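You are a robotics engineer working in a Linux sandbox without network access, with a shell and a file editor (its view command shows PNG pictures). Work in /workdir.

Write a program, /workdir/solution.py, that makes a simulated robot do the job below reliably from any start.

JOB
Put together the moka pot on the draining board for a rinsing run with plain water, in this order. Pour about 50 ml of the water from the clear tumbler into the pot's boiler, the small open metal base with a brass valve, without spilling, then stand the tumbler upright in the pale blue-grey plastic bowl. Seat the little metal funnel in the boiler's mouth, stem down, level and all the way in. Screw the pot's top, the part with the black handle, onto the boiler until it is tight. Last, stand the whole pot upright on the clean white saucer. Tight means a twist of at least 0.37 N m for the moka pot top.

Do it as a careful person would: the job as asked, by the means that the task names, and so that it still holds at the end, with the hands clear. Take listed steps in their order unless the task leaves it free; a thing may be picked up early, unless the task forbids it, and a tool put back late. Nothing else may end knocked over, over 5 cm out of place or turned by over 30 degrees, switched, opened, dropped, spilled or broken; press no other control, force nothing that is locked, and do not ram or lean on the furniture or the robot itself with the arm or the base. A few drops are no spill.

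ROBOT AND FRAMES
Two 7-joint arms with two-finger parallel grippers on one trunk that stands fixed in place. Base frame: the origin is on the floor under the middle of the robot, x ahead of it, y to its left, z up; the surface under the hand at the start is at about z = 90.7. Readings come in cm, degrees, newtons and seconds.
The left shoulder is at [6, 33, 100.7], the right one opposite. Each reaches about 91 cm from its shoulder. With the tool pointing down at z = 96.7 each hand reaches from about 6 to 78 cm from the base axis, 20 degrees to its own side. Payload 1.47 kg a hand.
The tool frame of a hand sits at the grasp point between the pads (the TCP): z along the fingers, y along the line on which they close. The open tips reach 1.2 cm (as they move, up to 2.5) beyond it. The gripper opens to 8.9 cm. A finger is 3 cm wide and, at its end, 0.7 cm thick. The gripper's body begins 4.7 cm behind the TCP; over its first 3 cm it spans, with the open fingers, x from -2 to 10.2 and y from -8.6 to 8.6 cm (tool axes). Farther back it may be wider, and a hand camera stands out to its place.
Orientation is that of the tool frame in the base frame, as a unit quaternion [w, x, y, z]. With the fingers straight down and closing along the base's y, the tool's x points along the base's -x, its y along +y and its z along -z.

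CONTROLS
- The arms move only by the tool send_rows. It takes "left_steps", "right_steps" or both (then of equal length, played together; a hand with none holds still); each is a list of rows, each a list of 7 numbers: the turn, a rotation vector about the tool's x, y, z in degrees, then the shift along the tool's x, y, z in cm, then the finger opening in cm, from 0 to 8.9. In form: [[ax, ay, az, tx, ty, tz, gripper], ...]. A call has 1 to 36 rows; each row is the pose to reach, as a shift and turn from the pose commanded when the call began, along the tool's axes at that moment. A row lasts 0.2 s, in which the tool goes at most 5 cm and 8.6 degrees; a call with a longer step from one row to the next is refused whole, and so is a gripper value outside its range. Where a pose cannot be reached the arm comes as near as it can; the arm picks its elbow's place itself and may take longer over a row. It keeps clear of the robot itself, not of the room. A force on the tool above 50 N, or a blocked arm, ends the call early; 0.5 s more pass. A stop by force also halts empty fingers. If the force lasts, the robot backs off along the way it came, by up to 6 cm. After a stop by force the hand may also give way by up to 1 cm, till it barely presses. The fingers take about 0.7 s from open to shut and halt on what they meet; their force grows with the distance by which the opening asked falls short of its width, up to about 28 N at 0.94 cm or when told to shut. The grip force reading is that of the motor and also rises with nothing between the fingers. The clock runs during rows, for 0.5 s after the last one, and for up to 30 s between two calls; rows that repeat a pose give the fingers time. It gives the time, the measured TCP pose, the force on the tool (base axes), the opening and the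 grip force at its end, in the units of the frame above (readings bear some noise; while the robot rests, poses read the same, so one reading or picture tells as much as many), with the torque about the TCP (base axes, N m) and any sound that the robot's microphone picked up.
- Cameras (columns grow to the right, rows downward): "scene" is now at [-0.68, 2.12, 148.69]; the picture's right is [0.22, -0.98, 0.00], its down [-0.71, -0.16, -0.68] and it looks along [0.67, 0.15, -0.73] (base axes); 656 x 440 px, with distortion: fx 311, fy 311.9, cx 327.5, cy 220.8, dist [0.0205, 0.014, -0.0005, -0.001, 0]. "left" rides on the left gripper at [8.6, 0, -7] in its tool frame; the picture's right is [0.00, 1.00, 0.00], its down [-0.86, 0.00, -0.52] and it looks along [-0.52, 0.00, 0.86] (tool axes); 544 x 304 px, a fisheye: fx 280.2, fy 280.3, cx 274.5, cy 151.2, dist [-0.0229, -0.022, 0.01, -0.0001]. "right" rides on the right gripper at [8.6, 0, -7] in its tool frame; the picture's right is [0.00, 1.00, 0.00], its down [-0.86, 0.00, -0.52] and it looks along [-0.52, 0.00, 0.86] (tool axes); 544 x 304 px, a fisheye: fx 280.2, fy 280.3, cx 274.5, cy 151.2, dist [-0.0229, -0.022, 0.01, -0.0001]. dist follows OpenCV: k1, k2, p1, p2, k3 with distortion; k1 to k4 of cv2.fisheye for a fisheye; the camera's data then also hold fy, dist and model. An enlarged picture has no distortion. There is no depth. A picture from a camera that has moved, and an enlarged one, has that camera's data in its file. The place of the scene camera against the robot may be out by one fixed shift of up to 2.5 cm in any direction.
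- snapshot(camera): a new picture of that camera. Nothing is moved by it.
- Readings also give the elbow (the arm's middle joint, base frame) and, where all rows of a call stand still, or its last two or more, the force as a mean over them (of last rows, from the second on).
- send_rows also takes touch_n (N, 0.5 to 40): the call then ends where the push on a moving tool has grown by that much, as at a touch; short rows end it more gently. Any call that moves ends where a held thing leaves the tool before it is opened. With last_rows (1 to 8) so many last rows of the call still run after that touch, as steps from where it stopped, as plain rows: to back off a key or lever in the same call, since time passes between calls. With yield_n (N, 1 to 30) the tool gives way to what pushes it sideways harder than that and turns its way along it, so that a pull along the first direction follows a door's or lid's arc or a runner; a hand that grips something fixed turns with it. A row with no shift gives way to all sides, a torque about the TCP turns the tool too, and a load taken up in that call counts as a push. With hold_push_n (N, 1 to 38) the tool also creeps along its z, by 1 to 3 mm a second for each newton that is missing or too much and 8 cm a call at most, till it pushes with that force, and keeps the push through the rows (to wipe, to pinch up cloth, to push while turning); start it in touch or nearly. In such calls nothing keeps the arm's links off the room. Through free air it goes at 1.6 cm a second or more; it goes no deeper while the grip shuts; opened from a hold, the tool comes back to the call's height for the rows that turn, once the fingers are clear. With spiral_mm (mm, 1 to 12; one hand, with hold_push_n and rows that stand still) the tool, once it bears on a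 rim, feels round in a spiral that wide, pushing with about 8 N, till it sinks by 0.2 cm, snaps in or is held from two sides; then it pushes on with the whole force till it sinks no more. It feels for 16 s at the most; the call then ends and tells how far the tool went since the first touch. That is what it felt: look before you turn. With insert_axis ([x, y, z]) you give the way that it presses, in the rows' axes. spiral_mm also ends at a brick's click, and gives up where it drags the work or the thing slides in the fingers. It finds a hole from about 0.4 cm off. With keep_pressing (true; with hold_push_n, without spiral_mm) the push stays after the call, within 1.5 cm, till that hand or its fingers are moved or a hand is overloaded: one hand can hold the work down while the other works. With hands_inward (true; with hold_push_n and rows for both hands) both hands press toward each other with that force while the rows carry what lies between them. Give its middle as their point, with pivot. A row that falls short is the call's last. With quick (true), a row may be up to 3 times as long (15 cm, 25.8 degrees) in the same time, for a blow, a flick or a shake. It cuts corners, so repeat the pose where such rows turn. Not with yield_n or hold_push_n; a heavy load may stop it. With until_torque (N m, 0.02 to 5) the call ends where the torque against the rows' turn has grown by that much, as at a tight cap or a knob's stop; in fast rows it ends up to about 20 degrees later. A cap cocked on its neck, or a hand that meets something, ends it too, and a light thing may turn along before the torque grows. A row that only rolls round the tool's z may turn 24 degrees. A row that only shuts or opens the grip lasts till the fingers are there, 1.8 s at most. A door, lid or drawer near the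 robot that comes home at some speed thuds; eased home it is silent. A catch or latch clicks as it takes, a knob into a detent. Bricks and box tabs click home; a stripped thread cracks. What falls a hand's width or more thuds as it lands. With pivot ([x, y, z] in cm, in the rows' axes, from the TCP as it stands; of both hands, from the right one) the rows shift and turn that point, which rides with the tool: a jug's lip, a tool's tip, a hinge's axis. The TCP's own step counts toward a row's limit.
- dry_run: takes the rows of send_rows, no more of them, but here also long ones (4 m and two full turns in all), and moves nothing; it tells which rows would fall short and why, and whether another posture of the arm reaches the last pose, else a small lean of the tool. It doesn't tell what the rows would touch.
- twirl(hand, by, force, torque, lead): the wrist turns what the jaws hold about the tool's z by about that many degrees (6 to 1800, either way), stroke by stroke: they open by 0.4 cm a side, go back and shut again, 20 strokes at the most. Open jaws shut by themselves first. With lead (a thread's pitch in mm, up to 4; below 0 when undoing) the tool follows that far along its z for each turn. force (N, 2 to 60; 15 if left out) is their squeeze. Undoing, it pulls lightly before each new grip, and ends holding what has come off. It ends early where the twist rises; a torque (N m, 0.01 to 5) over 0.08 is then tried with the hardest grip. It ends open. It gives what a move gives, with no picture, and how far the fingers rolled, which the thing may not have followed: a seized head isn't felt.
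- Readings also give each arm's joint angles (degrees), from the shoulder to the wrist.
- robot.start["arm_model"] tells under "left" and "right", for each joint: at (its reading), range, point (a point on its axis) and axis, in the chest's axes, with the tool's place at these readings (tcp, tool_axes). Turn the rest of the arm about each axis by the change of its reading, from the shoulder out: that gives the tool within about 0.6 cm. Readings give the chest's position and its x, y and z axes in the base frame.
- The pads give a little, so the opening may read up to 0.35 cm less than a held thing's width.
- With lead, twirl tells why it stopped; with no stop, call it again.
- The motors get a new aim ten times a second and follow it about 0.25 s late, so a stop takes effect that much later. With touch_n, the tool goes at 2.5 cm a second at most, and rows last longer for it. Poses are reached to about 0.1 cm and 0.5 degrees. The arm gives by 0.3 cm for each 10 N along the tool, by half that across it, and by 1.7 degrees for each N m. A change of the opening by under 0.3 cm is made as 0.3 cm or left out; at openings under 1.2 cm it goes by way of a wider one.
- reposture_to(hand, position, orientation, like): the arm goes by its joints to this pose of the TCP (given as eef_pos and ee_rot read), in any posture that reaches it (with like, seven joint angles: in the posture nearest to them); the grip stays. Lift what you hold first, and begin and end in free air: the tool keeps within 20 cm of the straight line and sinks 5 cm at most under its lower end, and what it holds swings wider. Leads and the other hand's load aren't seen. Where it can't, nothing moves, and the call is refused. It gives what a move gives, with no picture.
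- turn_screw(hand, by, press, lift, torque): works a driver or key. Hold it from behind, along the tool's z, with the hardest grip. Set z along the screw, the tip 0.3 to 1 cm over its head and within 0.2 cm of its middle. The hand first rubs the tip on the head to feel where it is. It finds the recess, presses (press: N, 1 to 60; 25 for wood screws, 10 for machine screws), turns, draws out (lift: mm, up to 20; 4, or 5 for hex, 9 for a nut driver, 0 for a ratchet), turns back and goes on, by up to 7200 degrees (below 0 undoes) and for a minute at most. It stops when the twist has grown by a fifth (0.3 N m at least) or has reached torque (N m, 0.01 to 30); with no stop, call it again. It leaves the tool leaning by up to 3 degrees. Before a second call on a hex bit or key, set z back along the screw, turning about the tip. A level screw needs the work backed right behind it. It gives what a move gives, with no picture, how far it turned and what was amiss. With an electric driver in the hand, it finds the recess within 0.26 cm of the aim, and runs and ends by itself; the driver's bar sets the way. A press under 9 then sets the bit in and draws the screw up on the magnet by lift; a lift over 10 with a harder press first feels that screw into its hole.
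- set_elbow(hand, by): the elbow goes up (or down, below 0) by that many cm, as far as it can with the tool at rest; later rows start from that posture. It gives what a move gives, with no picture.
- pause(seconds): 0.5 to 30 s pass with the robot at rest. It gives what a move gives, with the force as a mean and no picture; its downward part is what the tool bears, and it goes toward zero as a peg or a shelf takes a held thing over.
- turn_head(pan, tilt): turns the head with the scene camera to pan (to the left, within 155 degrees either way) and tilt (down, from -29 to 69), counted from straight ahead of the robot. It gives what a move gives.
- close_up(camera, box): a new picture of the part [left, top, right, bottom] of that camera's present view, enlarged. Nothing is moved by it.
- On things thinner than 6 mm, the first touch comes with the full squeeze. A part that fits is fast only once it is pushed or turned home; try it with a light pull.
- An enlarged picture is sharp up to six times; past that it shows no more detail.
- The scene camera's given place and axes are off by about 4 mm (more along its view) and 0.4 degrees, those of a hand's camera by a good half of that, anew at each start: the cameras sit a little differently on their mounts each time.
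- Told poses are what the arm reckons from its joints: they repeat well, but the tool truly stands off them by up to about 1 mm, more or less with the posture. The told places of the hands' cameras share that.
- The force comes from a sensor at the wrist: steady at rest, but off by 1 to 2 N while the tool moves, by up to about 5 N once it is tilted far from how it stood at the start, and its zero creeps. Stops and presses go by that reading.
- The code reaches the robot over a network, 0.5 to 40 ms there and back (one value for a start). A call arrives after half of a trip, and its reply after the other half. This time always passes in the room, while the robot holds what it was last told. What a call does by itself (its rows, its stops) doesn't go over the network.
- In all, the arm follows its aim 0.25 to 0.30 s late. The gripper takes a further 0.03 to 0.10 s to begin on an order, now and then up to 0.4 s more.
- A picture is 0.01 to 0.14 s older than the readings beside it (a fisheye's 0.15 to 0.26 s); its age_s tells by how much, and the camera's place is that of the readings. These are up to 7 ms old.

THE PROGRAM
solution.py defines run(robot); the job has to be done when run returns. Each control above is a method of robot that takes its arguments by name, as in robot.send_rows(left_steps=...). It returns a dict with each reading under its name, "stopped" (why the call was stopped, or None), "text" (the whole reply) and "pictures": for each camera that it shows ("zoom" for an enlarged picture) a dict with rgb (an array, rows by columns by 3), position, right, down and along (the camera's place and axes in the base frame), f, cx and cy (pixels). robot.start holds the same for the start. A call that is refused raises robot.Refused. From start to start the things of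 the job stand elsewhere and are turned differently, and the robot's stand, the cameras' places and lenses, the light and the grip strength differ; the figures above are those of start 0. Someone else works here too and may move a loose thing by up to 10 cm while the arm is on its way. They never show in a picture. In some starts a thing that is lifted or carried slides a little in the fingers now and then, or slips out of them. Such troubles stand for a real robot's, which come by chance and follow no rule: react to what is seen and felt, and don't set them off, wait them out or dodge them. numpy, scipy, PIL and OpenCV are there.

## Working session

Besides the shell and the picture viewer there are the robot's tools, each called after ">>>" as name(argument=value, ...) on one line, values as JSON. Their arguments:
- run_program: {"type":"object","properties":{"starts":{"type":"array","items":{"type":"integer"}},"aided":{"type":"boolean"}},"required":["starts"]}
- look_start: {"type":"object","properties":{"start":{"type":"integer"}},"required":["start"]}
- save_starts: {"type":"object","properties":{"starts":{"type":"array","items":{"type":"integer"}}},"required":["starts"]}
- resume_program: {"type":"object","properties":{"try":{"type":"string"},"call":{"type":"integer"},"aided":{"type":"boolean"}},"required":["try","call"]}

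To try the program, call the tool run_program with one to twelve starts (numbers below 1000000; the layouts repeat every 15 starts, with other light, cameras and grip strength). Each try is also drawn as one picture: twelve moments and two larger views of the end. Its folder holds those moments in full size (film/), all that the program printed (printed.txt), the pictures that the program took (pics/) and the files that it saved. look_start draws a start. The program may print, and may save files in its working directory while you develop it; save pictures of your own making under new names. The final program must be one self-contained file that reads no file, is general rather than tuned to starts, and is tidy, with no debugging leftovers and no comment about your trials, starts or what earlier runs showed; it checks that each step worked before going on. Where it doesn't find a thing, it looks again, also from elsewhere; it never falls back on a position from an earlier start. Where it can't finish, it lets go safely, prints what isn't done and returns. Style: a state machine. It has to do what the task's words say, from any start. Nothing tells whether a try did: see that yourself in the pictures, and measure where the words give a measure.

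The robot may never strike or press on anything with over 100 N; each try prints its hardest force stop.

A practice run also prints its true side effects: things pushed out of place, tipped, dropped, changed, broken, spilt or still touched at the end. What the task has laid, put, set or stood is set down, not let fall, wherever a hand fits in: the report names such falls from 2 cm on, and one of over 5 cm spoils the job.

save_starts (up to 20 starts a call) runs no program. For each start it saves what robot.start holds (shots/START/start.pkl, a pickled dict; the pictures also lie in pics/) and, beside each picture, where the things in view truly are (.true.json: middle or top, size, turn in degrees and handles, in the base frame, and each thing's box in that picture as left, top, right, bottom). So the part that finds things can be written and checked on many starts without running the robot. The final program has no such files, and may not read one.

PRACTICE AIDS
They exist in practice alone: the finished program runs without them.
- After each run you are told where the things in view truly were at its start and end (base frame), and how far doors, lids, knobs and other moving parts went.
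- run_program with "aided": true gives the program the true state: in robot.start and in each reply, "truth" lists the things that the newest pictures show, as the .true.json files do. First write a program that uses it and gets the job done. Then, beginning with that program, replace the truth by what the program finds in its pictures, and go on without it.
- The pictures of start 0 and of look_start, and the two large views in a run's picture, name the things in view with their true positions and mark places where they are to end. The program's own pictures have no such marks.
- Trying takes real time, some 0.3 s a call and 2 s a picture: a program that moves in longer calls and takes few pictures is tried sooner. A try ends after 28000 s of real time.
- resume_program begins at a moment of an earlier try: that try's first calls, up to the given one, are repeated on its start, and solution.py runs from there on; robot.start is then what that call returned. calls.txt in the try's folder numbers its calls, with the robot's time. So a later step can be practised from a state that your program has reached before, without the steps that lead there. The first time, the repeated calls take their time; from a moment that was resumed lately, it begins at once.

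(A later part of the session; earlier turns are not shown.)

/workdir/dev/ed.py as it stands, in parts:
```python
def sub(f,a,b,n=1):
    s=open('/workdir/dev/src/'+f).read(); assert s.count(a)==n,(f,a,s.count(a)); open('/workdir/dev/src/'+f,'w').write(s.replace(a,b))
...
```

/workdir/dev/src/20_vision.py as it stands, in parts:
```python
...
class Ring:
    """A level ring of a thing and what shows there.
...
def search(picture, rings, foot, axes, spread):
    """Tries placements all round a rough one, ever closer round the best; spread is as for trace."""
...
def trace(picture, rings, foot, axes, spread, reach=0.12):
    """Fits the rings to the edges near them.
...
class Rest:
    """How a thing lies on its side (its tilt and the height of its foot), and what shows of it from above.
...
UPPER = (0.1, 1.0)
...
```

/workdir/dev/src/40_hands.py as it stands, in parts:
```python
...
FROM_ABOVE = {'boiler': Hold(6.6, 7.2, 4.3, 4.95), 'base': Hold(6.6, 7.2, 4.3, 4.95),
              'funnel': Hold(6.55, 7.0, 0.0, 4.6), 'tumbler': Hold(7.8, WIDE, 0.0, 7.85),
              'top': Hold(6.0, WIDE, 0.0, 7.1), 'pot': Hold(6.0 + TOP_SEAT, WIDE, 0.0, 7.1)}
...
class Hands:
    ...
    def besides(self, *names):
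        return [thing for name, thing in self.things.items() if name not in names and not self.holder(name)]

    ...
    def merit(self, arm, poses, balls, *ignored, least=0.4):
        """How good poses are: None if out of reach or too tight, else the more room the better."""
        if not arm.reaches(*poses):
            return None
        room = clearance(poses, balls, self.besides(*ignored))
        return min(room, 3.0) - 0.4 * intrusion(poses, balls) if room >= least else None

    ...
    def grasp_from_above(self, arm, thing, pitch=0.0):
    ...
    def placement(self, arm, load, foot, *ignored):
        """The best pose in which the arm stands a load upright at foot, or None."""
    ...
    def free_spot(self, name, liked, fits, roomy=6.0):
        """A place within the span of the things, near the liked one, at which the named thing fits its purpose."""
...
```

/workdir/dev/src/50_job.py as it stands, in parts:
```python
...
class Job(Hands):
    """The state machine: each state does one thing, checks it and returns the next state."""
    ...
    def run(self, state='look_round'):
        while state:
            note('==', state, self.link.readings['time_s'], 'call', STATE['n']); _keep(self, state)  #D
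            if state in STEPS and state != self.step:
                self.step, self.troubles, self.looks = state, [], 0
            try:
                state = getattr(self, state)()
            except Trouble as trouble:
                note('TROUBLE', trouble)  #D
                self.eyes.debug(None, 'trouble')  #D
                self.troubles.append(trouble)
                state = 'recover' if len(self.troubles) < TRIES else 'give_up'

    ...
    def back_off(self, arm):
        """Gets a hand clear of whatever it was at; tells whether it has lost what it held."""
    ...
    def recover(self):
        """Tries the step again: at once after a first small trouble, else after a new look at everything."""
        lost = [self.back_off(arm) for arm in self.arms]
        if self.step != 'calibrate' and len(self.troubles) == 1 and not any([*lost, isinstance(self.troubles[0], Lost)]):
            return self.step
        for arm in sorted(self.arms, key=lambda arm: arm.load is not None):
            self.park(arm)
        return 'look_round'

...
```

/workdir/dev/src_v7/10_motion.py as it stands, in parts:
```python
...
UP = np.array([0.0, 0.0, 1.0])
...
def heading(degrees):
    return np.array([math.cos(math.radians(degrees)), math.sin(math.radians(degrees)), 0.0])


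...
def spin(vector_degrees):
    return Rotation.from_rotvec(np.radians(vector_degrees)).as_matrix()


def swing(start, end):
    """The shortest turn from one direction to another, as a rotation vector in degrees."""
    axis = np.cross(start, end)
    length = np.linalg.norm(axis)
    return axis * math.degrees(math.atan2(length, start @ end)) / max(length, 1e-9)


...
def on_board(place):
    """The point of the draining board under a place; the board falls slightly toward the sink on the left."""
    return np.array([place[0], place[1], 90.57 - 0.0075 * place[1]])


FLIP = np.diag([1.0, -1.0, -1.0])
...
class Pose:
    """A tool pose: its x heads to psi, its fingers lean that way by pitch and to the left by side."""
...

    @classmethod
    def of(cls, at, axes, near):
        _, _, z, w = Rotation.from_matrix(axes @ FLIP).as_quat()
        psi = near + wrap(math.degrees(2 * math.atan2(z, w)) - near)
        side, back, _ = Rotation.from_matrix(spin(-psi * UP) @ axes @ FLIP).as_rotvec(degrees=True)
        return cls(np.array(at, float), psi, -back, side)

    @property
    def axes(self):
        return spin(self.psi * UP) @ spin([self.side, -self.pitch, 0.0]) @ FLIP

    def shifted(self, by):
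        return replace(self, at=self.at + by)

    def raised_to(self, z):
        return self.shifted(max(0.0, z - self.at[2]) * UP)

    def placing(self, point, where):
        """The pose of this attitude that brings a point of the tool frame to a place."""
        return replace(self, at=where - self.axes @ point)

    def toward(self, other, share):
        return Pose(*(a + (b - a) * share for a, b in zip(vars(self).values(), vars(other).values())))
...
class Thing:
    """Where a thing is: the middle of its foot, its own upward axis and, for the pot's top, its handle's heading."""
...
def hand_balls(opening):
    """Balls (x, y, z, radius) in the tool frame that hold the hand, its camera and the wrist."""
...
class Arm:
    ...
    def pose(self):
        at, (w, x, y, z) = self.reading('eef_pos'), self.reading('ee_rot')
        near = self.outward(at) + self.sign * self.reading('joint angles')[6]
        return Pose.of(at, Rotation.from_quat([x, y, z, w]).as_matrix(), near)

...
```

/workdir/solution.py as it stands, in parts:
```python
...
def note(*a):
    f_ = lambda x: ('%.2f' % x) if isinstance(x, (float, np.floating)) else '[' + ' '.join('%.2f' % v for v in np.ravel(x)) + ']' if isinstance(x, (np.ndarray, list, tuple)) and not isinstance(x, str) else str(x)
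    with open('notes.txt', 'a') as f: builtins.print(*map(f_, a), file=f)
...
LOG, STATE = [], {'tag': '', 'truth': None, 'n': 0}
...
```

```bash
cd /workdir/dev; cat > src/00_head.py <<'E'
"""Puts the moka pot together for a rinsing run: water, funnel, top, saucer.

Job, at the end, is the state machine. Hands plans and makes the moves that its states share, Eyes finds and measures
things with the hands' cameras, Arm drives one arm. Units are cm, degrees, newtons and ml.
"""
E
cat > final.sh <<'E'
#!/bin/bash
cd /workdir/dev/src; cat 00_head.py 10_motion.py 20_vision.py 30_water.py 35_eyes.py 40_hands.py 50_job.py 95_run.py | grep -v '#D$' > /workdir/solution.py
cd /workdir; python3 -c "import solution"; python3 -m pyflakes solution.py 2>/dev/null | head; awk 'length>120{print FILENAME": "FNR": "length}' solution.py; grep -n "note(\|debug\|STATE" solution.py; wc -l solution.py
E
cat > src/95_run.py <<'E'


def run(robot):
    STATE['job'] = job = Job(robot)  #D
    return job.run()  #D
    Job(robot).run()
E
bash final.sh; awk 'length>120{print FNR": "$0}' /workdir/solution.py
```

```text
solution.py: 185: 121
solution.py: 417: 121
solution.py: 709: 122
solution.py: 716: 122
solution.py: 978: 124
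solution.py: 983: 121
solution.py: 1015: 121
solution.py: 1067: 133
solution.py: 1168: 131
solution.py: 1251: 124
solution.py: 1289: 121
solution.py: 1309: 122
solution.py: 1374: 121
solution.py: 1406: 123
1768 solution.py
185:         return Thing(self.name, pose.at + pose.axes @ self.foot, None if self.handle is None else pose.psi + self.handle)
417:         self.rgb = cv2.GaussianBlur(np.asarray(data['rgb'], np.float32), (0, 0), 1.0 if self.bend is None else 0.6) + 8.0
709:         """The feet and the transposed axes for rows of x, y (of a point in its body) and the heading of its upper end."""
716:     'funnel': Rest(62.0, 0.31, [Ring('rise', 1.96, 5.1), Ring('edge', 2.29, 5.1), Ring('edge', 2.04, 3.05, facing=UPPER)],
978:         fits = [trace(inside, rings, *start, play / 2, 0.1) for start in (believed, search(inside, rings, *believed, play))]
983:         arm.load = replace(load, axis=axis, foot=FLIP @ (foot + rings[-1].height * axes[:, 2]) - rings[-1].height * axis)
1015: # The headings of the left hand in that grip, counted from straight out from its shoulder, at which its wrist stays bent.
1067:         return None if self.merit(arm, [grasp], hand_balls(FROM_ABOVE[thing.name].before), thing.name, least=-0.8) is None else grasp
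1168:             return Pose(on_board(thing.foot + 0.6 * height * thing.axis) + (8.0 + 2 * radius) * UP - 3.5 * heading(psi), psi, 22.0)
1251:         """Brings the load over foot, allowing for how it sits in the fingers now; returns the pose that stands it there."""
1289:         foot = self.free_spot(name, self.things[name].foot, lambda moved: self.placement(arm, arm.load, moved.foot), 3.0)
1309:                 foot = self.free_spot(name, liked, lambda moved: fits(moved) and self.grasp_from_above(arm, moved, pitch))
1374:         if self.step != 'calibrate' and len(self.troubles) == 1 and not any([*lost, isinstance(self.troubles[0], Lost)]):
1406:             names = [thing.name for thing in self.besides() if thing.lies or thing.foot[2] < on_board(thing.foot)[2] + 0.2]
```

```bash
cd /workdir/dev; cat > /tmp/e4.py <<'E'
exec(open('/workdir/dev/ed.py').read())
sub('10_motion.py','''        return Thing(self.name, pose.at + pose.axes @ self.foot, None if self.handle is None else pose.psi + self.handle)
''','''        handle = None if self.handle is None else pose.psi + self.handle
        return Thing(self.name, pose.at + pose.axes @ self.foot, handle)
''')
sub('20_vision.py','''        self.rgb = cv2.GaussianBlur(np.asarray(data['rgb'], np.float32), (0, 0), 1.0 if self.bend is None else 0.6) + 8.0
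''','''        grain = 1.0 if self.bend is None else 0.6
        self.rgb = cv2.GaussianBlur(np.asarray(data['rgb'], np.float32), (0, 0), grain) + 8.0
''')
sub('20_vision.py','''for rows of x, y (of a point in its body) and the heading of its upper end."""''','''for rows of x, y (of a point in its body) and its axis's heading."""''')
sub('20_vision.py','''    'funnel': Rest(62.0, 0.31, [Ring('rise', 1.96, 5.1), Ring('edge', 2.29, 5.1), Ring('edge', 2.04, 3.05, facing=UPPER)],
''','''    'funnel': Rest(62.0, 0.31,
                   [Ring('rise', 1.96, 5.1), Ring('edge', 2.29, 5.1), Ring('edge', 2.04, 3.05, facing=UPPER)],
''')
sub('35_eyes.py','''        fits = [trace(inside, rings, *start, play / 2, 0.1) for start in (believed, search(inside, rings, *believed, play))]
''','''        guesses = believed, search(inside, rings, *believed, play)
        fits = [trace(inside, rings, *guess, play / 2, 0.1) for guess in guesses]
''')
sub('35_eyes.py','''        arm.load = replace(load, axis=axis, foot=FLIP @ (foot + rings[-1].height * axes[:, 2]) - rings[-1].height * axis)
''','''        height = rings[-1].height
        arm.load = replace(load, axis=axis, foot=FLIP @ (foot + height * axes[:, 2]) - height * axis)
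''')
sub('40_hands.py','''# The headings of the left hand in that grip, counted from straight out from its shoulder, at which its wrist stays bent.''','''# The left hand's headings in that grip, counted from straight out from its shoulder, at which its wrist stays bent.''')
sub('40_hands.py','''        return None if self.merit(arm, [grasp], hand_balls(FROM_ABOVE[thing.name].before), thing.name, least=-0.8) is None else grasp
''','''        merit = self.merit(arm, [grasp], hand_balls(FROM_ABOVE[thing.name].before), thing.name, least=-0.8)
        return None if merit is None else grasp
''')
sub('40_hands.py','''            return Pose(on_board(thing.foot + 0.6 * height * thing.axis) + (8.0 + 2 * radius) * UP - 3.5 * heading(psi), psi, 22.0)
''','''            middle = on_board(thing.foot + 0.6 * height * thing.axis)
            return Pose(middle + (8.0 + 2 * radius) * UP - 3.5 * heading(psi), psi, 22.0)
''')
sub('40_hands.py','''"""Brings the load over foot, allowing for how it sits in the fingers now; returns the pose that stands it there."""''','''"""Brings the load over foot, however it sits in the fingers now; returns the pose that stands it there."""''')
sub('40_hands.py','''        foot = self.free_spot(name, self.things[name].foot, lambda moved: self.placement(arm, arm.load, moved.foot), 3.0)
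''','''        foot = self.free_spot(name, self.things[name].foot,
                              lambda moved: self.placement(arm, arm.load, moved.foot), roomy=3.0)
''')
sub('40_hands.py','''                foot = self.free_spot(name, liked, lambda moved: fits(moved) and self.grasp_from_above(arm, moved, pitch))
''','''                foot = self.free_spot(name, liked,
                                      lambda moved: fits(moved) and self.grasp_from_above(arm, moved, pitch))
''')
sub('50_job.py','''        lost = [self.back_off(arm) for arm in self.arms]
        if self.step != 'calibrate' and len(self.troubles) == 1 and not any([*lost, isinstance(self.troubles[0], Lost)]):
''','''        lost = any([self.back_off(arm) for arm in self.arms]) or isinstance(self.troubles[-1], Lost)
        if self.step != 'calibrate' and len(self.troubles) == 1 and not lost:
''')
sub('50_job.py','''            names = [thing.name for thing in self.besides() if thing.lies or thing.foot[2] < on_board(thing.foot)[2] + 0.2]
''','''            names = [thing.name for thing in self.besides() if not thing.seated]
''')
sub('10_motion.py','''    @property
    def axes(self):
        return spin(swing(UP, self.axis))''','''    @property
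    def seated(self):
        """Whether it sits in or on another thing."""
        return not self.lies and self.foot[2] > on_board(self.foot)[2] + 0.2

    @property
    def axes(self):
        return spin(swing(UP, self.axis))''')
sub('50_job.py','''            except Trouble as trouble:
                note(''','''            except (Trouble, ValueError) as trouble:
                note(''')
E
python3 /tmp/e4.py; bash final.sh; bash mk.sh
```

```text
1782 solution.py
```

>>> run_program(starts=[87,88,89,90,91,92,93,94,95,96,97,99], aided=true)

```text
start 87: the program ran to its end; ended at 440 s after 330 calls; force stops 0; side effects: none; picture: runs/040_start87/film.png
truly, at the start (base frame, cm): tumbler middle [42.2, 30.9, 95.0], turned -177.0 degrees; moka pot boiler middle [51.5, 8.3, 93.3], turned -118.0 degrees; moka pot funnel middle [49.4, -4.1, 93.1], turned -114.0 degrees; moka boiler top [51.6, 8.3, 90.9], turned -118.0 degrees; saucer middle [53.2, -25.6, 91.7], turned 41.0 degrees; moka pot lid middle [58.2, -6.9, 98.3], turned to -0.0 degrees (shut 0.0, open 110.0); moka pot top middle [58.2, -8.2, 94.1], turned -90.0 degrees
truly, at the end (base frame, cm): tumbler middle [69.6, 30.6, 95.4], turned 115.0 degrees; moka pot boiler middle [53.2, -25.7, 94.1], turned 5.0 degrees; moka boiler top [53.2, -25.7, 91.8], turned 5.0 degrees; saucer middle [53.2, -25.6, 91.7], turned 41.0 degrees; tenth curtain ring middle [28.2, 51.7, 83.8], slid to -0.0 (shut 0.0, open 39.7); moka pot lid middle [53.2, -25.6, 103.6], turned to -0.0 degrees (shut 0.0, open 110.0); eleventh curtain ring middle [28.2, 43.5, 83.7], slid to -0.0 (shut 0.0, open 47.1); ninth curtain ring middle [28.2, 57.4, 83.8], slid to 0.0 (shut 0.0, open 34.8);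 twelfth curtain ring middle [28.2, 38.9, 83.7], slid to 0.0 (shut 0.0, open 50.9); eighth curtain ring middle [28.2, 63.4, 83.9], slid to -0.0 (shut 0.0, open 29.5); moka pot top middle [54.3, -26.2, 99.4], turned -27.0 degrees; thirteenth curtain ring middle [28.2, 33.8, 83.7], slid to -0.0 (shut 0.0, open 55.2); seventh curtain ring middle [28.2, 68.6, 83.9], slid to -0.0 (shut 0.0, open 25.2); mug middle [61.5, -66.5, 96.7], turned -55.0 degrees; worn scouring pad middle [62.2, -53.5, 92.6]
truly, parts that move: moka pot lid turns from 0 (shut) to 110 (open) degrees: -0 at the start, -0 to -0 on the way, -0 at the end; tenth curtain ring slides from 0 (shut) to 397 (open) mm: -0 at the start, -0 to -0 on the way, -0 at the end; eleventh curtain ring slides from 0 (shut) to 471 (open) mm: -0 at the start, -0 to -0 on the way, -0 at the end; ninth curtain ring slides from 0 (shut) to 348 (open) mm: 0 at the start, 0 to 0 on the way, 0 at the end; twelfth curtain ring slides from 0 (shut) to 509 (open) mm: 0 at the start, 0 to 0 on the way, 0 at the end; eighth curtain ring slides from 0 (shut) to 295 (open) mm: -0 at the start, -0 to -0 on the way, -0 at the end; thirteenth curtain ring slides from 0 (shut) to 552 (open) mm: -0 at the start, -0 to -0 on the way, -0 at the end; seventh curtain ring slides from 0 (shut) to 252 (open) mm: -0 at the start, -0 to -0 on the way, -0 at the end

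start 88: the program ran to its end; ended at 463 s after 329 calls; force stops 0; side effects: none; picture: runs/040_start88/film.png
truly, at the start (base frame, cm): tumbler middle [46.6, 25.6, 95.0], turned -89.0 degrees; moka pot boiler middle [38.3, -4.6, 93.3], turned -10.0 degrees; suds bowl top [61.9, 26.2, 90.8], turned -30.0 degrees; moka pot funnel middle [56.7, -3.3, 93.1], turned -118.0 degrees; moka boiler top [38.3, -4.6, 91.0], turned -10.0 degrees; saucer middle [54.3, -30.9, 91.8], turned -6.0 degrees; moka pot lid middle [52.6, -11.9, 98.3], turned to -0.0 degrees (shut 0.0, open 110.0); small plastic bowl middle [61.9, 26.2, 94.1], turned -30.0 degrees; thirteenth curtain ring middle [23.2, 28.8, 83.7], slid to -0.0 (shut 0.0, open 55.2); moka pot top middle [52.6, -13.2, 94.1], turned -90.0 degrees
truly, at the end (base frame, cm): tumbler middle [62.1, 26.3, 95.4], turned -80.0 degrees; moka pot boiler middle [54.6, -30.9, 94.1], turned 122.0 degrees; moka boiler top [54.6, -30.9, 91.8], turned 122.0 degrees; saucer middle [54.3, -30.9, 91.8], turned -6.0 degrees; moka pot lid middle [54.6, -30.8, 103.6], turned to -0.0 degrees (shut 0.0, open 110.0); moka pot top middle [55.6, -31.5, 99.4], turned -34.0 degrees; ninth curtain ring middle [23.2, 52.4, 83.8], slid to 0.0 (shut 0.0, open 34.8); tenth curtain ring middle [23.2, 46.7, 83.8], slid to -0.0 (shut 0.0, open 39.7); eighth curtain ring middle [23.2, 58.4, 83.9], slid to -0.0 (shut 0.0, open 29.5); seventh curtain ring middle [23.2, 63.6, 83.9], slid to -0.0 (shut 0.0, open 25.2); worn scouring pad middle [57.2, -58.5, 92.6]; mug middle [56.5, -71.5, 96.7], turned -55.0 degrees; twelfth curtain ring middle [23.2, 33.9, 83.7], slid to 0.0 (shut 0.0, open 50.9); sixth curtain ring middle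 [23.2, 69.7, 83.9], slid to 0.0 (shut 0.0, open 19.9)
truly, parts that move: moka pot lid turns from 0 (shut) to 110 (open) degrees: -0 at the start, -0 to -0 on the way, -0 at the end; thirteenth curtain ring slides from 0 (shut) to 552 (open) mm: -0 at the start, -0 to -0 on the way, -0 at the end; ninth curtain ring slides from 0 (shut) to 348 (open) mm: 0 at the start, 0 to 0 on the way, 0 at the end; tenth curtain ring slides from 0 (shut) to 397 (open) mm: -0 at the start, -0 to -0 on the way, -0 at the end; eighth curtain ring slides from 0 (shut) to 295 (open) mm: -0 at the start, -0 to -0 on the way, -0 at the end; eleventh curtain ring slides from 0 (shut) to 471 (open) mm: -0 at the start, -0 to -0 on the way, -0 at the end; seventh curtain ring slides from 0 (shut) to 252 (open) mm: -0 at the start, -0 to -0 on the way, -0 at the end; twelfth curtain ring slides from 0 (shut) to 509 (open) mm: 0 at the start, 0 to 0 on the way, 0 at the end

start 89: the program ran to its end; ended at 91 s after 92 calls; force stops 0; side effects: none; picture: runs/040_start89/film.png
truly, at the start (base frame, cm): tumbler middle [45.7, 26.8, 95.0], turned -52.0 degrees; moka pot boiler middle [50.2, -14.3, 93.4], turned -88.0 degrees; moka pot funnel middle [53.0, 10.6, 93.0], turned -22.0 degrees; moka boiler top [50.3, -14.3, 91.0], turned -88.0 degrees; saucer middle [51.9, -29.6, 91.7], turned 126.0 degrees; moka pot lid middle [61.0, -6.6, 98.3], turned to -0.0 degrees (shut 0.0, open 110.0); moka pot top middle [61.0, -7.9, 94.0], turned -90.0 degrees
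truly, at the end (base frame, cm): tumbler middle [45.7, 26.8, 95.0], turned -52.0 degrees; moka pot boiler middle [50.2, -14.3, 93.4], turned -88.0 degrees; moka pot funnel middle [53.0, 10.6, 93.0], turned -22.0 degrees; moka boiler top [50.3, -14.3, 91.0], turned -88.0 degrees; saucer middle [51.9, -29.6, 91.7], turned 126.0 degrees; moka pot lid middle [61.0, -6.6, 98.3], turned to -0.0 degrees (shut 0.0, open 110.0); moka pot top middle [61.0, -7.9, 94.0], turned -90.0 degrees; mesh basket middle [80.0, -20.6, 98.3], turned -90.0 degrees; dishwasher programme dial middle [29.7, -23.7, 72.9], turned to 0.0 degrees (shut 0.0, open 180.0); worn scouring pad middle [62.2, -58.5, 92.6]; splatter screen middle [87.6, -18.4, 112.4], turned -90.0 degrees; small plastic bowl middle [76.0, 27.0, 94.1], turned -36.0 degrees
truly, parts that move: moka pot lid turns from 0 (shut) to 110 (open) degrees: -0 at the start, -0 to -0 on the way, -0 at the end; ninth curtain ring slides from 0 (shut) to 348 (open) mm: 0 at the start, 0 to 0 on the way, 0 at the end; tenth curtain ring slides from 0 (shut) to 397 (open) mm: -0 at the start, -0 to -0 on the way, -0 at the end; eighth curtain ring slides from 0 (shut) to 295 (open) mm: -0 at the start, -0 to -0 on the way, -0 at the end; eleventh curtain ring slides from 0 (shut) to 471 (open) mm: -0 at the start, -0 to -0 on the way, -0 at the end; seventh curtain ring slides from 0 (shut) to 252 (open) mm: -0 at the start, -0 to -0 on the way, -0 at the end; twelfth curtain ring slides from 0 (shut) to 509 (open) mm: 0 at the start, 0 to 0 on the way, 0 at the end; sixth curtain ring slides from 0 (shut) to 199 (open) mm: 0 at the start, 0 to 0 on the way, 0 at the end
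Stopped because the left arm fell short. Not done: pouring 50 ml of water into the boiler; standing the tumbler in the bowl; seating the funnel; screwing the top on; tightening the top; standing the pot on the saucer.

start 90: the program ran to its end; ended at 498 s after 372 calls; force stops 0; side effects: none; picture: runs/040_start90/film.png
truly, at the start (base frame, cm): tumbler middle [54.1, 30.7, 95.0], turned -146.0 degrees; moka pot boiler middle [42.8, 10.3, 93.3], turned 144.0 degrees; moka pot funnel middle [65.7, -11.3, 93.2], turned -2.0 degrees; moka boiler top [42.8, 10.2, 90.9], turned 144.0 degrees; saucer middle [45.9, -13.5, 91.7], turned -151.0 degrees; moka pot lid middle [61.0, 3.1, 98.3], turned to -0.0 degrees (shut 0.0, open 110.0); moka pot top middle [61.0, 1.8, 94.0], turned -90.0 degrees
truly, at the end (base frame, cm): tumbler middle [70.4, 24.6, 95.4], turned 132.0 degrees; moka pot boiler middle [45.8, -13.5, 94.1], turned -173.0 degrees; moka boiler top [45.8, -13.5, 91.7], turned -173.0 degrees; saucer middle [45.9, -13.5, 91.7], turned -151.0 degrees; eleventh curtain ring middle [28.2, 48.5, 83.7], slid to -0.0 (shut 0.0, open 47.1); twelfth curtain ring middle [28.2, 43.9, 83.7], slid to 0.0 (shut 0.0, open 50.9); tenth curtain ring middle [28.2, 56.7, 83.8], slid to -0.0 (shut 0.0, open 39.7); thirteenth curtain ring middle [28.2, 38.8, 83.7], slid to -0.0 (shut 0.0, open 55.2); ninth curtain ring middle [28.2, 62.4, 83.8], slid to 0.0 (shut 0.0, open 34.8); mug middle [61.5, -61.5, 96.7], turned -55.0 degrees; eighth curtain ring middle [28.2, 68.4, 83.9], slid to -0.0 (shut 0.0, open 29.5); worn scouring pad middle [62.2, -48.5, 92.6]; moka pot lid middle [45.8, -13.4, 103.5], turned to -0.0 degrees (shut 0.0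, open 110.0)
truly, parts that move: moka pot lid turns from 0 (shut) to 110 (open) degrees: -0 at the start, -0 to -0 on the way, -0 at the end; eleventh curtain ring slides from 0 (shut) to 471 (open) mm: -0 at the start, -0 to -0 on the way, -0 at the end; twelfth curtain ring slides from 0 (shut) to 509 (open) mm: 0 at the start, 0 to 0 on the way, 0 at the end; tenth curtain ring slides from 0 (shut) to 397 (open) mm: -0 at the start, -0 to -0 on the way, -0 at the end; thirteenth curtain ring slides from 0 (shut) to 552 (open) mm: -0 at the start, -0 to -0 on the way, -0 at the end; ninth curtain ring slides from 0 (shut) to 348 (open) mm: 0 at the start, 0 to 0 on the way, 0 at the end; eighth curtain ring slides from 0 (shut) to 295 (open) mm: -0 at the start, -0 to -0 on the way, -0 at the end; seventh curtain ring slides from 0 (shut) to 252 (open) mm: -0 at the start, -0 to -0 on the way, -0 at the end

start 91: the program ran to its end; ended at 521 s after 407 calls; force stops 0; side effects: none; picture: runs/040_start91/film.png
truly, at the start (base frame, cm): tumbler middle [44.0, 34.7, 95.0], turned 100.0 degrees; moka pot boiler middle [42.3, 15.7, 93.3], turned 28.0 degrees; moka pot funnel middle [40.0, 0.5, 93.1], turned -167.0 degrees; moka boiler top [42.3, 15.7, 90.9], turned 28.0 degrees; saucer middle [54.6, -17.0, 91.7], turned -155.0 degrees; moka pot lid middle [56.0, 6.6, 98.2], turned to -0.0 degrees (shut 0.0, open 110.0); moka pot top middle [56.0, 5.3, 94.0], turned -90.0 degrees; thirteenth curtain ring middle [23.1, 38.8, 83.7], slid to -0.0 (shut 0.0, open 55.2); twelfth curtain ring middle [23.1, 43.9, 83.7], slid to 0.0 (shut 0.0, open 50.9); eleventh curtain ring middle [23.1, 48.5, 83.7], slid to -0.0 (shut 0.0, open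 47.1)
truly, at the end (base frame, cm): tumbler middle [67.8, 39.2, 95.3], turned 127.0 degrees; moka pot boiler middle [54.5, -17.0, 94.1], turned 74.0 degrees; moka boiler top [54.4, -17.0, 91.7], turned 74.0 degrees; saucer middle [54.6, -17.0, 91.7], turned -155.0 degrees; mug middle [56.5, -61.5, 96.7], turned -55.0 degrees; eleventh curtain ring middle [23.1, 48.5, 83.7], slid to -0.0 (shut 0.0, open 47.1); tenth curtain ring middle [23.1, 56.7, 83.8], slid to -0.0 (shut 0.0, open 39.7); worn scouring pad middle [57.2, -48.5, 92.6]; moka pot lid middle [54.4, -16.9, 103.8], turned to -0.0 degrees (shut 0.0, open 110.0)
truly, parts that move: moka pot lid turns from 0 (shut) to 110 (open) degrees: -0 at the start, -0 to -0 on the way, -0 at the end; thirteenth curtain ring slides from 0 (shut) to 552 (open) mm: -0 at the start, -0 to -0 on the way, -0 at the end; twelfth curtain ring slides from 0 (shut) to 509 (open) mm: 0 at the start, 0 to 0 on the way, 0 at the end; eleventh curtain ring slides from 0 (shut) to 471 (open) mm: -0 at the start, -0 to -0 on the way, -0 at the end; tenth curtain ring slides from 0 (shut) to 397 (open) mm: -0 at the start, -0 to -0 on the way, -0 at the end; ninth curtain ring slides from 0 (shut) to 348 (open) mm: 0 at the start, 0 to 0 on the way, 0 at the end; eighth curtain ring slides from 0 (shut) to 295 (open) mm: -0 at the start, -0 to -0 on the way, -0 at the end; dishwasher start key slides from 0 (shut) to 2 (open) mm: -0 at the start, -0 to -0 on the way, -0 at the end

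start 92: the program ran to its end; ended at 494 s after 372 calls; force stops 0; side effects: none; picture: runs/040_start92/film.png
truly, at the start (base frame, cm): tumbler middle [47.8, 34.4, 94.9], turned -32.0 degrees; moka pot boiler middle [54.0, 17.7, 93.2], turned 14.0 degrees; moka pot funnel middle [39.3, 20.2, 93.0], turned 127.0 degrees; moka boiler top [54.0, 17.7, 90.9], turned 14.0 degrees; saucer middle [49.0, -21.3, 91.7], turned 85.0 degrees; moka pot lid middle [56.0, 1.2, 98.2], turned to -0.0 degrees (shut 0.0, open 110.0); moka pot top middle [56.0, -0.1, 94.0], turned -90.0 degrees; thirteenth curtain ring middle [23.1, 33.8, 83.7], slid to -0.0 (shut 0.0, open 55.2); twelfth curtain ring middle [23.1, 38.9, 83.7], slid to 0.0 (shut 0.0, open 50.9)
truly, at the end (base frame, cm): tumbler middle [69.7, 33.1, 95.3], turned -23.0 degrees; moka pot boiler middle [49.0, -21.2, 94.1], turned 136.0 degrees; moka boiler top [49.0, -21.3, 91.7], turned 136.0 degrees; saucer middle [49.0, -21.3, 91.7], turned 85.0 degrees; tenth curtain ring middle [23.1, 51.7, 83.8], slid to -0.0 (shut 0.0, open 39.7); moka pot lid middle [49.0, -21.2, 103.6], turned to -0.0 degrees (shut 0.0, open 110.0); eleventh curtain ring middle [23.1, 43.5, 83.7], slid to -0.0 (shut 0.0, open 47.1); ninth curtain ring middle [23.1, 57.4, 83.8], slid to 0.0 (shut 0.0, open 34.8); mug middle [56.5, -66.5, 96.7], turned -55.0 degrees; worn scouring pad middle [57.2, -53.5, 92.6]; twelfth curtain ring middle [23.1, 38.9, 83.7], slid to 0.0 (shut 0.0, open 50.9); eighth curtain ring middle [23.1, 63.5, 83.9], slid to -0.0 (shut 0.0, open 29.5); moka pot top middle [50.2, -21.2, 99.3], turned 1.0 degrees; thirteenth curtain ring middle [23.1, 33.8, 83.7], slid to -0.0 (shut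 0.0, open 55.2); seventh curtain ring middle [23.1, 68.6, 83.9], slid to -0.0 (shut 0.0, open 25.2)
truly, parts that move: moka pot lid turns from 0 (shut) to 110 (open) degrees: -0 at the start, -0 to -0 on the way, -0 at the end; thirteenth curtain ring slides from 0 (shut) to 552 (open) mm: -0 at the start, -0 to -0 on the way, -0 at the end; twelfth curtain ring slides from 0 (shut) to 509 (open) mm: 0 at the start, 0 to 0 on the way, 0 at the end; tenth curtain ring slides from 0 (shut) to 397 (open) mm: -0 at the start, -0 to -0 on the way, -0 at the end; eleventh curtain ring slides from 0 (shut) to 471 (open) mm: -0 at the start, -0 to -0 on the way, -0 at the end; ninth curtain ring slides from 0 (shut) to 348 (open) mm: 0 at the start, 0 to 0 on the way, 0 at the end; eighth curtain ring slides from 0 (shut) to 295 (open) mm: -0 at the start, -0 to -0 on the way, -0 at the end; seventh curtain ring slides from 0 (shut) to 252 (open) mm: -0 at the start, -0 to -0 on the way, -0 at the end

start 93: the program ran to its end; ended at 455 s after 343 calls; force stops 0; side effects: none; picture: runs/040_start93/film.png
truly, at the start (base frame, cm): tumbler middle [46.5, 27.2, 95.0], turned 168.0 degrees; moka pot boiler middle [42.3, 5.7, 93.3], turned 52.0 degrees; moka pot funnel middle [36.6, 18.7, 93.0], turned -149.0 degrees; moka boiler top [42.3, 5.7, 90.9], turned 52.0 degrees; saucer middle [44.6, -20.9, 91.7], turned -177.0 degrees; moka pot lid middle [56.0, 1.0, 98.2], turned to -0.0 degrees (shut 0.0, open 110.0); moka pot top middle [56.0, -0.3, 94.0], turned -90.0 degrees; thirteenth curtain ring middle [23.2, 33.8, 83.7], slid to -0.0 (shut 0.0, open 55.2); mesh basket middle [75.0, -13.0, 98.3], turned -90.0 degrees; twelfth curtain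 ring middle [23.2, 38.9, 83.7], slid to 0.0 (shut 0.0, open 50.9); small plastic bowl middle [68.1, 26.2, 94.2], turned 24.0 degrees
truly, at the end (base frame, cm): tumbler middle [68.2, 26.0, 95.4], turned 71.0 degrees; moka pot boiler middle [44.7, -21.0, 94.1], turned 142.0 degrees; moka boiler top [44.7, -21.1, 91.7], turned 142.0 degrees; saucer middle [44.6, -20.9, 91.7], turned -177.0 degrees; moka pot lid middle [44.7, -21.0, 103.6], turned to -0.0 degrees (shut 0.0, open 110.0); tenth curtain ring middle [23.2, 51.7, 83.8], slid to -0.0 (shut 0.0, open 39.7); moka pot top middle [45.4, -21.9, 99.4], turned -49.0 degrees; eleventh curtain ring middle [23.2, 43.5, 83.7], slid to -0.0 (shut 0.0, open 47.1); mug middle [56.5, -66.5, 96.7], turned -55.0 degrees; worn scouring pad middle [57.2, -53.5, 92.6]; twelfth curtain ring middle [23.2, 38.9, 83.7], slid to 0.0 (shut 0.0, open 50.9); thirteenth curtain ring middle [23.2, 33.8, 83.7], slid to -0.0 (shut 0.0, open 55.2)
truly, parts that move: moka pot lid turns from 0 (shut) to 110 (open) degrees: -0 at the start, -0 to -0 on the way, -0 at the end; thirteenth curtain ring slides from 0 (shut) to 552 (open) mm: -0 at the start, -0 to -0 on the way, -0 at the end; twelfth curtain ring slides from 0 (shut) to 509 (open) mm: 0 at the start, 0 to 0 on the way, 0 at the end; tenth curtain ring slides from 0 (shut) to 397 (open) mm: -0 at the start, -0 to -0 on the way, -0 at the end; eleventh curtain ring slides from 0 (shut) to 471 (open) mm: -0 at the start, -0 to -0 on the way, -0 at the end; ninth curtain ring slides from 0 (shut) to 348 (open) mm: 0 at the start, 0 to 0 on the way, 0 at the end; eighth curtain ring slides from 0 (shut) to 295 (open) mm: -0 at the start, -0 to -0 on the way, -0 at the end; seventh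 curtain ring slides from 0 (shut) to 252 (open) mm: -0 at the start, -0 to -0 on the way, -0 at the end

start 94: the program ran to its end; ended at 443 s after 333 calls; force stops 0; side effects: none; picture: runs/040_start94/film.png
truly, at the start (base frame, cm): tumbler middle [61.0, 25.6, 95.0], turned 152.0 degrees; moka pot boiler middle [38.5, 7.7, 93.2], turned -93.0 degrees; suds bowl top [55.8, 9.9, 90.9], turned 84.0 degrees; moka pot funnel middle [36.6, -16.1, 93.2], turned 158.0 degrees; moka boiler top [38.6, 7.7, 90.9], turned -93.0 degrees; saucer middle [57.8, -29.6, 91.7], turned -25.0 degrees; moka pot lid middle [56.0, -5.5, 98.2], turned to -0.0 degrees (shut 0.0, open 110.0); moka pot top middle [56.0, -6.8, 94.0], turned -90.0 degrees; small plastic bowl middle [55.8, 9.9, 94.3], turned 84.0 degrees
truly, at the end (base frame, cm): tumbler middle [55.9, 9.9, 95.5], turned 124.0 degrees; moka pot boiler middle [57.9, -29.7, 94.1], turned 33.0 degrees; moka boiler top [57.8, -29.6, 91.8], turned 33.0 degrees; saucer middle [57.8, -29.6, 91.7], turned -25.0 degrees; ninth curtain ring middle [23.2, 52.4, 83.8], slid to 0.0 (shut 0.0, open 34.8); tenth curtain ring middle [23.2, 46.7, 83.8], slid to -0.0 (shut 0.0, open 39.7); moka pot lid middle [57.8, -29.6, 103.6], turned to -0.0 degrees (shut 0.0, open 110.0); eighth curtain ring middle [23.2, 58.4, 83.9], slid to -0.0 (shut 0.0, open 29.5); eleventh curtain ring middle [23.2, 38.5, 83.7], slid to -0.0 (shut 0.0, open 47.1); worn scouring pad middle [57.2, -58.5, 92.6]; seventh curtain ring middle [23.2, 63.6, 83.9], slid to -0.0 (shut 0.0, open 25.2); moka pot top middle [59.0, -30.0, 99.4], turned -18.0 degrees; mug middle [56.5, -71.5, 96.7], turned -55.0 degrees; twelfth curtain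 ring middle [23.2, 33.9, 83.7], slid to 0.0 (shut 0.0, open 50.9); thirteenth curtain ring middle [23.2, 28.8, 83.7], slid to -0.0 (shut 0.0, open 55.2)
truly, parts that move: moka pot lid turns from 0 (shut) to 110 (open) degrees: -0 at the start, -0 to -0 on the way, -0 at the end; ninth curtain ring slides from 0 (shut) to 348 (open) mm: 0 at the start, 0 to 0 on the way, 0 at the end; tenth curtain ring slides from 0 (shut) to 397 (open) mm: -0 at the start, -0 to -0 on the way, -0 at the end; eighth curtain ring slides from 0 (shut) to 295 (open) mm: -0 at the start, -0 to -0 on the way, -0 at the end; eleventh curtain ring slides from 0 (shut) to 471 (open) mm: -0 at the start, -0 to -0 on the way, -0 at the end; seventh curtain ring slides from 0 (shut) to 252 (open) mm: -0 at the start, -0 to -0 on the way, -0 at the end; twelfth curtain ring slides from 0 (shut) to 509 (open) mm: 0 at the start, 0 to 0 on the way, 0 at the end; sixth curtain ring slides from 0 (shut) to 199 (open) mm: 0 at the start, 0 to 0 on the way, 0 at the end

start 95: the program ran to its end; ended at 474 s after 352 calls; force stops 0; side effects: none; picture: runs/040_start95/film.png
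truly, at the start (base frame, cm): tumbler middle [56.9, 40.2, 94.9], turned -109.0 degrees; moka pot boiler middle [42.5, 10.5, 93.3], turned -14.0 degrees; moka pot funnel middle [43.1, 0.9, 93.1], turned 27.0 degrees; moka boiler top [42.5, 10.6, 90.9], turned -14.0 degrees; saucer middle [57.8, -20.0, 91.7], turned -139.0 degrees; moka pot lid middle [58.2, -1.9, 98.3], turned to -0.0 degrees (shut 0.0, open 110.0); moka pot top middle [58.2, -3.2, 94.1], turned -90.0 degrees; thirteenth curtain ring middle [28.2, 38.8, 83.7], slid to -0.0 (shut 0.0, open 55.2)
truly, at the end (base frame, cm): tumbler middle [68.7, 21.6, 95.5], turned -105.0 degrees; moka pot boiler middle [57.8, -20.0, 94.1], turned 165.0 degrees; suds bowl top [68.7, 21.4, 90.9], turned 12.0 degrees; moka boiler top [57.8, -20.1, 91.8], turned 165.0 degrees; saucer middle [57.8, -20.0, 91.7], turned -139.0 degrees; eleventh curtain ring middle [28.2, 48.5, 83.7], slid to -0.0 (shut 0.0, open 47.1); twelfth curtain ring middle [28.2, 43.9, 83.7], slid to 0.0 (shut 0.0, open 50.9); tenth curtain ring middle [28.2, 56.7, 83.8], slid to -0.0 (shut 0.0, open 39.7); thirteenth curtain ring middle [28.2, 38.8, 83.7], slid to -0.0 (shut 0.0, open 55.2); ninth curtain ring middle [28.2, 62.4, 83.8], slid to 0.0 (shut 0.0, open 34.8); mug middle [61.5, -61.5, 96.7], turned -55.0 degrees; eighth curtain ring middle [28.2, 68.4, 83.9], slid to -0.0 (shut 0.0, open 29.5); worn scouring pad middle [62.2, -48.5, 92.6]; seventh curtain ring middle [28.2, 73.6, 83.9], slid to -0.0 (shut 0.0, open 25.2); moka pot lid middle [57.8, -20.0, 103.6], turned to -0.0 degrees (shut 0.0, open 110.0)
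truly, parts that move: moka pot lid turns from 0 (shut) to 110 (open) degrees: -0 at the start, -0 to -0 on the way, -0 at the end; thirteenth curtain ring slides from 0 (shut) to 552 (open) mm: -0 at the start, -0 to -0 on the way, -0 at the end; eleventh curtain ring slides from 0 (shut) to 471 (open) mm: -0 at the start, -0 to -0 on the way, -0 at the end; twelfth curtain ring slides from 0 (shut) to 509 (open) mm: 0 at the start, 0 to 0 on the way, 0 at the end; tenth curtain ring slides from 0 (shut) to 397 (open) mm: -0 at the start, -0 to -0 on the way, -0 at the end; ninth curtain ring slides from 0 (shut) to 348 (open) mm: 0 at the start, 0 to 0 on the way, 0 at the end; eighth curtain ring slides from 0 (shut) to 295 (open) mm: -0 at the start, -0 to -0 on the way, -0 at the end; seventh curtain ring slides from 0 (shut) to 252 (open) mm: -0 at the start, -0 to -0 on the way, -0 at the end

start 96: the program ran to its end; ended at 451 s after 347 calls; force stops 0; side effects: none; picture: runs/040_start96/film.png
truly, at the start (base frame, cm): tumbler middle [42.4, 22.0, 95.0], turned 158.0 degrees; moka pot boiler middle [51.1, 7.9, 93.2], turned 149.0 degrees; moka pot funnel middle [45.9, -4.1, 93.1], turned 173.0 degrees; moka boiler top [51.1, 7.9, 90.9], turned 149.0 degrees; saucer middle [45.6, -22.8, 91.7], turned -63.0 degrees; thirteenth curtain ring middle [28.2, 28.8, 83.7], slid to -0.0 (shut 0.0, open 55.2); moka pot lid middle [61.0, -8.4, 98.3], turned to -0.0 degrees (shut 0.0, open 110.0)
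truly, at the end (base frame, cm): tumbler middle [67.4, 8.2, 95.5], turned 170.0 degrees; moka pot boiler middle [45.5, -22.8, 94.1], turned -101.0 degrees; suds bowl top [67.3, 8.3, 90.9], turned 150.0 degrees; moka boiler top [45.6, -22.8, 91.7], turned -101.0 degrees; saucer middle [45.6, -22.8, 91.7], turned -63.0 degrees; moka pot lid middle [45.6, -22.7, 103.5], turned to -0.0 degrees (shut 0.0, open 110.0); ninth curtain ring middle [28.2, 52.4, 83.8], slid to 0.0 (shut 0.0, open 34.8); tenth curtain ring middle [28.2, 46.7, 83.8], slid to -0.0 (shut 0.0, open 39.7); moka pot top middle [46.5, -23.4, 99.3], turned -36.0 degrees; eighth curtain ring middle [28.2, 58.4, 83.9], slid to -0.0 (shut 0.0, open 29.5); eleventh curtain ring middle [28.2, 38.5, 83.7], slid to -0.0 (shut 0.0, open 47.1); seventh curtain ring middle [28.2, 63.6, 83.9], slid to -0.0 (shut 0.0, open 25.2); twelfth curtain ring middle [28.2, 33.9, 83.7], slid to 0.0 (shut 0.0, open 50.9); sixth curtain ring middle [28.2, 69.7, 83.9], slid to 0.0 (shut 0.0, open 19.9); thirteenth curtain ring middle [28.2, 28.8, 83.7], slid to -0.0 (shut 0.0, open 55.2); worn scouring pad middle [62.2, -58.5, 92.6]
truly, parts that move: thirteenth curtain ring slides from 0 (shut) to 552 (open) mm: -0 at the start, -0 to -0 on the way, -0 at the end; moka pot lid turns from 0 (shut) to 110 (open) degrees: -0 at the start, -0 to -0 on the way, -0 at the end; ninth curtain ring slides from 0 (shut) to 348 (open) mm: 0 at the start, 0 to 0 on the way, 0 at the end; tenth curtain ring slides from 0 (shut) to 397 (open) mm: -0 at the start, -0 to -0 on the way, -0 at the end; eighth curtain ring slides from 0 (shut) to 295 (open) mm: -0 at the start, -0 to -0 on the way, -0 at the end; eleventh curtain ring slides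 from 0 (shut) to 471 (open) mm: -0 at the start, -0 to -0 on the way, -0 at the end; seventh curtain ring slides from 0 (shut) to 252 (open) mm: -0 at the start, -0 to -0 on the way, -0 at the end; twelfth curtain ring slides from 0 (shut) to 509 (open) mm: 0 at the start, 0 to 0 on the way, 0 at the end

start 97: the program ran to its end; ended at 443 s after 333 calls; force stops 0; side effects: none; picture: runs/040_start97/film.png
truly, at the start (base frame, cm): tumbler middle [40.8, 30.0, 95.0], turned -163.0 degrees; moka pot boiler middle [39.3, 17.8, 93.2], turned 41.0 degrees; suds bowl top [64.7, 29.1, 90.8], turned 6.0 degrees; moka pot funnel middle [50.0, 11.6, 93.0], turned 103.0 degrees; moka boiler top [39.3, 17.8, 90.9], turned 41.0 degrees; saucer middle [46.1, -21.0, 91.7], turned 15.0 degrees; moka pot lid middle [56.0, 1.9, 98.2], turned to -0.0 degrees (shut 0.0, open 110.0); moka pot top middle [56.0, 0.6, 94.0], turned -90.0 degrees
truly, at the end (base frame, cm): tumbler middle [64.9, 29.1, 95.4], turned -166.0 degrees; moka pot boiler middle [46.1, -20.9, 94.1], turned 142.0 degrees; moka boiler top [46.0, -20.9, 91.7], turned 142.0 degrees; saucer middle [46.1, -21.0, 91.7], turned 15.0 degrees; moka pot lid middle [46.0, -20.9, 103.6], turned to -0.0 degrees (shut 0.0, open 110.0); tenth curtain ring middle [23.1, 51.7, 83.8], slid to -0.0 (shut 0.0, open 39.7); eleventh curtain ring middle [23.1, 43.5, 83.7], slid to -0.0 (shut 0.0, open 47.1); ninth curtain ring middle [23.1, 57.4, 83.8], slid to 0.0 (shut 0.0, open 34.8); mug middle [56.5, -66.5, 96.7], turned -55.0 degrees; moka pot top middle [47.0, -21.6, 99.3], turned -35.0 degrees; worn scouring pad middle [57.2, -53.5, 92.6]; twelfth curtain ring middle [23.1, 38.9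, 83.7], slid to 0.0 (shut 0.0, open 50.9); thirteenth curtain ring middle [23.1, 33.8, 83.7], slid to -0.0 (shut 0.0, open 55.2)
truly, parts that move: moka pot lid turns from 0 (shut) to 110 (open) degrees: -0 at the start, -0 to -0 on the way, -0 at the end; tenth curtain ring slides from 0 (shut) to 397 (open) mm: -0 at the start, -0 to -0 on the way, -0 at the end; eleventh curtain ring slides from 0 (shut) to 471 (open) mm: -0 at the start, -0 to -0 on the way, -0 at the end; ninth curtain ring slides from 0 (shut) to 348 (open) mm: 0 at the start, 0 to 0 on the way, 0 at the end; twelfth curtain ring slides from 0 (shut) to 509 (open) mm: 0 at the start, 0 to 0 on the way, 0 at the end; eighth curtain ring slides from 0 (shut) to 295 (open) mm: -0 at the start, -0 to -0 on the way, -0 at the end; thirteenth curtain ring slides from 0 (shut) to 552 (open) mm: -0 at the start, -0 to -0 on the way, -0 at the end; seventh curtain ring slides from 0 (shut) to 252 (open) mm: -0 at the start, -0 to -0 on the way, -0 at the end

start 99: the program ran to its end; ended at 578 s after 451 calls; force stops 0; side effects: none; picture: runs/040_start99/film.png
truly, at the start (base frame, cm): tumbler middle [47.4, 27.7, 95.0], turned 103.0 degrees; moka pot boiler middle [60.9, 13.2, 93.2], turned 54.0 degrees; moka pot funnel middle [49.3, 9.6, 93.0], turned 178.0 degrees; moka boiler top [60.9, 13.2, 90.9], turned 54.0 degrees; saucer middle [68.0, -22.3, 91.7], turned -95.0 degrees; moka pot lid middle [66.0, 0.0, 98.2], turned to -0.0 degrees (shut 0.0, open 110.0); thirteenth curtain ring middle [33.2, 33.8, 83.7], slid to -0.0 (shut 0.0, open 55.2); moka pot top middle [66.0, -1.2, 94.0], turned -90.0 degrees; twelfth curtain ring middle [33.2, 38.9, 83.7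], slid to 0.0 (shut 0.0, open 50.9); eleventh curtain ring middle [33.2, 43.5, 83.7], slid to -0.0 (shut 0.0, open 47.1)
truly, at the end (base frame, cm): tumbler middle [76.5, 27.7, 95.4], turned 61.0 degrees; moka pot boiler middle [67.8, -22.3, 94.1], turned -90.0 degrees; moka boiler top [67.9, -22.3, 91.7], turned -90.0 degrees; saucer middle [68.0, -22.3, 91.7], turned -95.0 degrees; tenth curtain ring middle [33.2, 51.7, 83.8], slid to -0.0 (shut 0.0, open 39.7); eleventh curtain ring middle [33.2, 43.5, 83.7], slid to -0.0 (shut 0.0, open 47.1); ninth curtain ring middle [33.2, 57.4, 83.8], slid to 0.0 (shut 0.0, open 34.8); twelfth curtain ring middle [33.2, 38.9, 83.7], slid to 0.0 (shut 0.0, open 50.9); eighth curtain ring middle [33.2, 63.4, 83.9], slid to -0.0 (shut 0.0, open 29.5); seventh curtain ring middle [33.2, 68.6, 83.9], slid to -0.0 (shut 0.0, open 25.2)
truly, parts that move: moka pot lid turns from 0 (shut) to 110 (open) degrees: -0 at the start, -0 to -0 on the way, -0 at the end; thirteenth curtain ring slides from 0 (shut) to 552 (open) mm: -0 at the start, -0 to -0 on the way, -0 at the end; twelfth curtain ring slides from 0 (shut) to 509 (open) mm: 0 at the start, 0 to 0 on the way, 0 at the end; eleventh curtain ring slides from 0 (shut) to 471 (open) mm: -0 at the start, -0 to -0 on the way, -0 at the end; tenth curtain ring slides from 0 (shut) to 397 (open) mm: -0 at the start, -0 to -0 on the way, -0 at the end; ninth curtain ring slides from 0 (shut) to 348 (open) mm: 0 at the start, 0 to 0 on the way, 0 at the end; eighth curtain ring slides from 0 (shut) to 295 (open) mm: -0 at the start, -0 to -0 on the way, -0 at the end; seventh curtain ring slides from 0 (shut) to 252 (open) mm: -0 at the start, -0 to -0 on the way, -0 at the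 end
```

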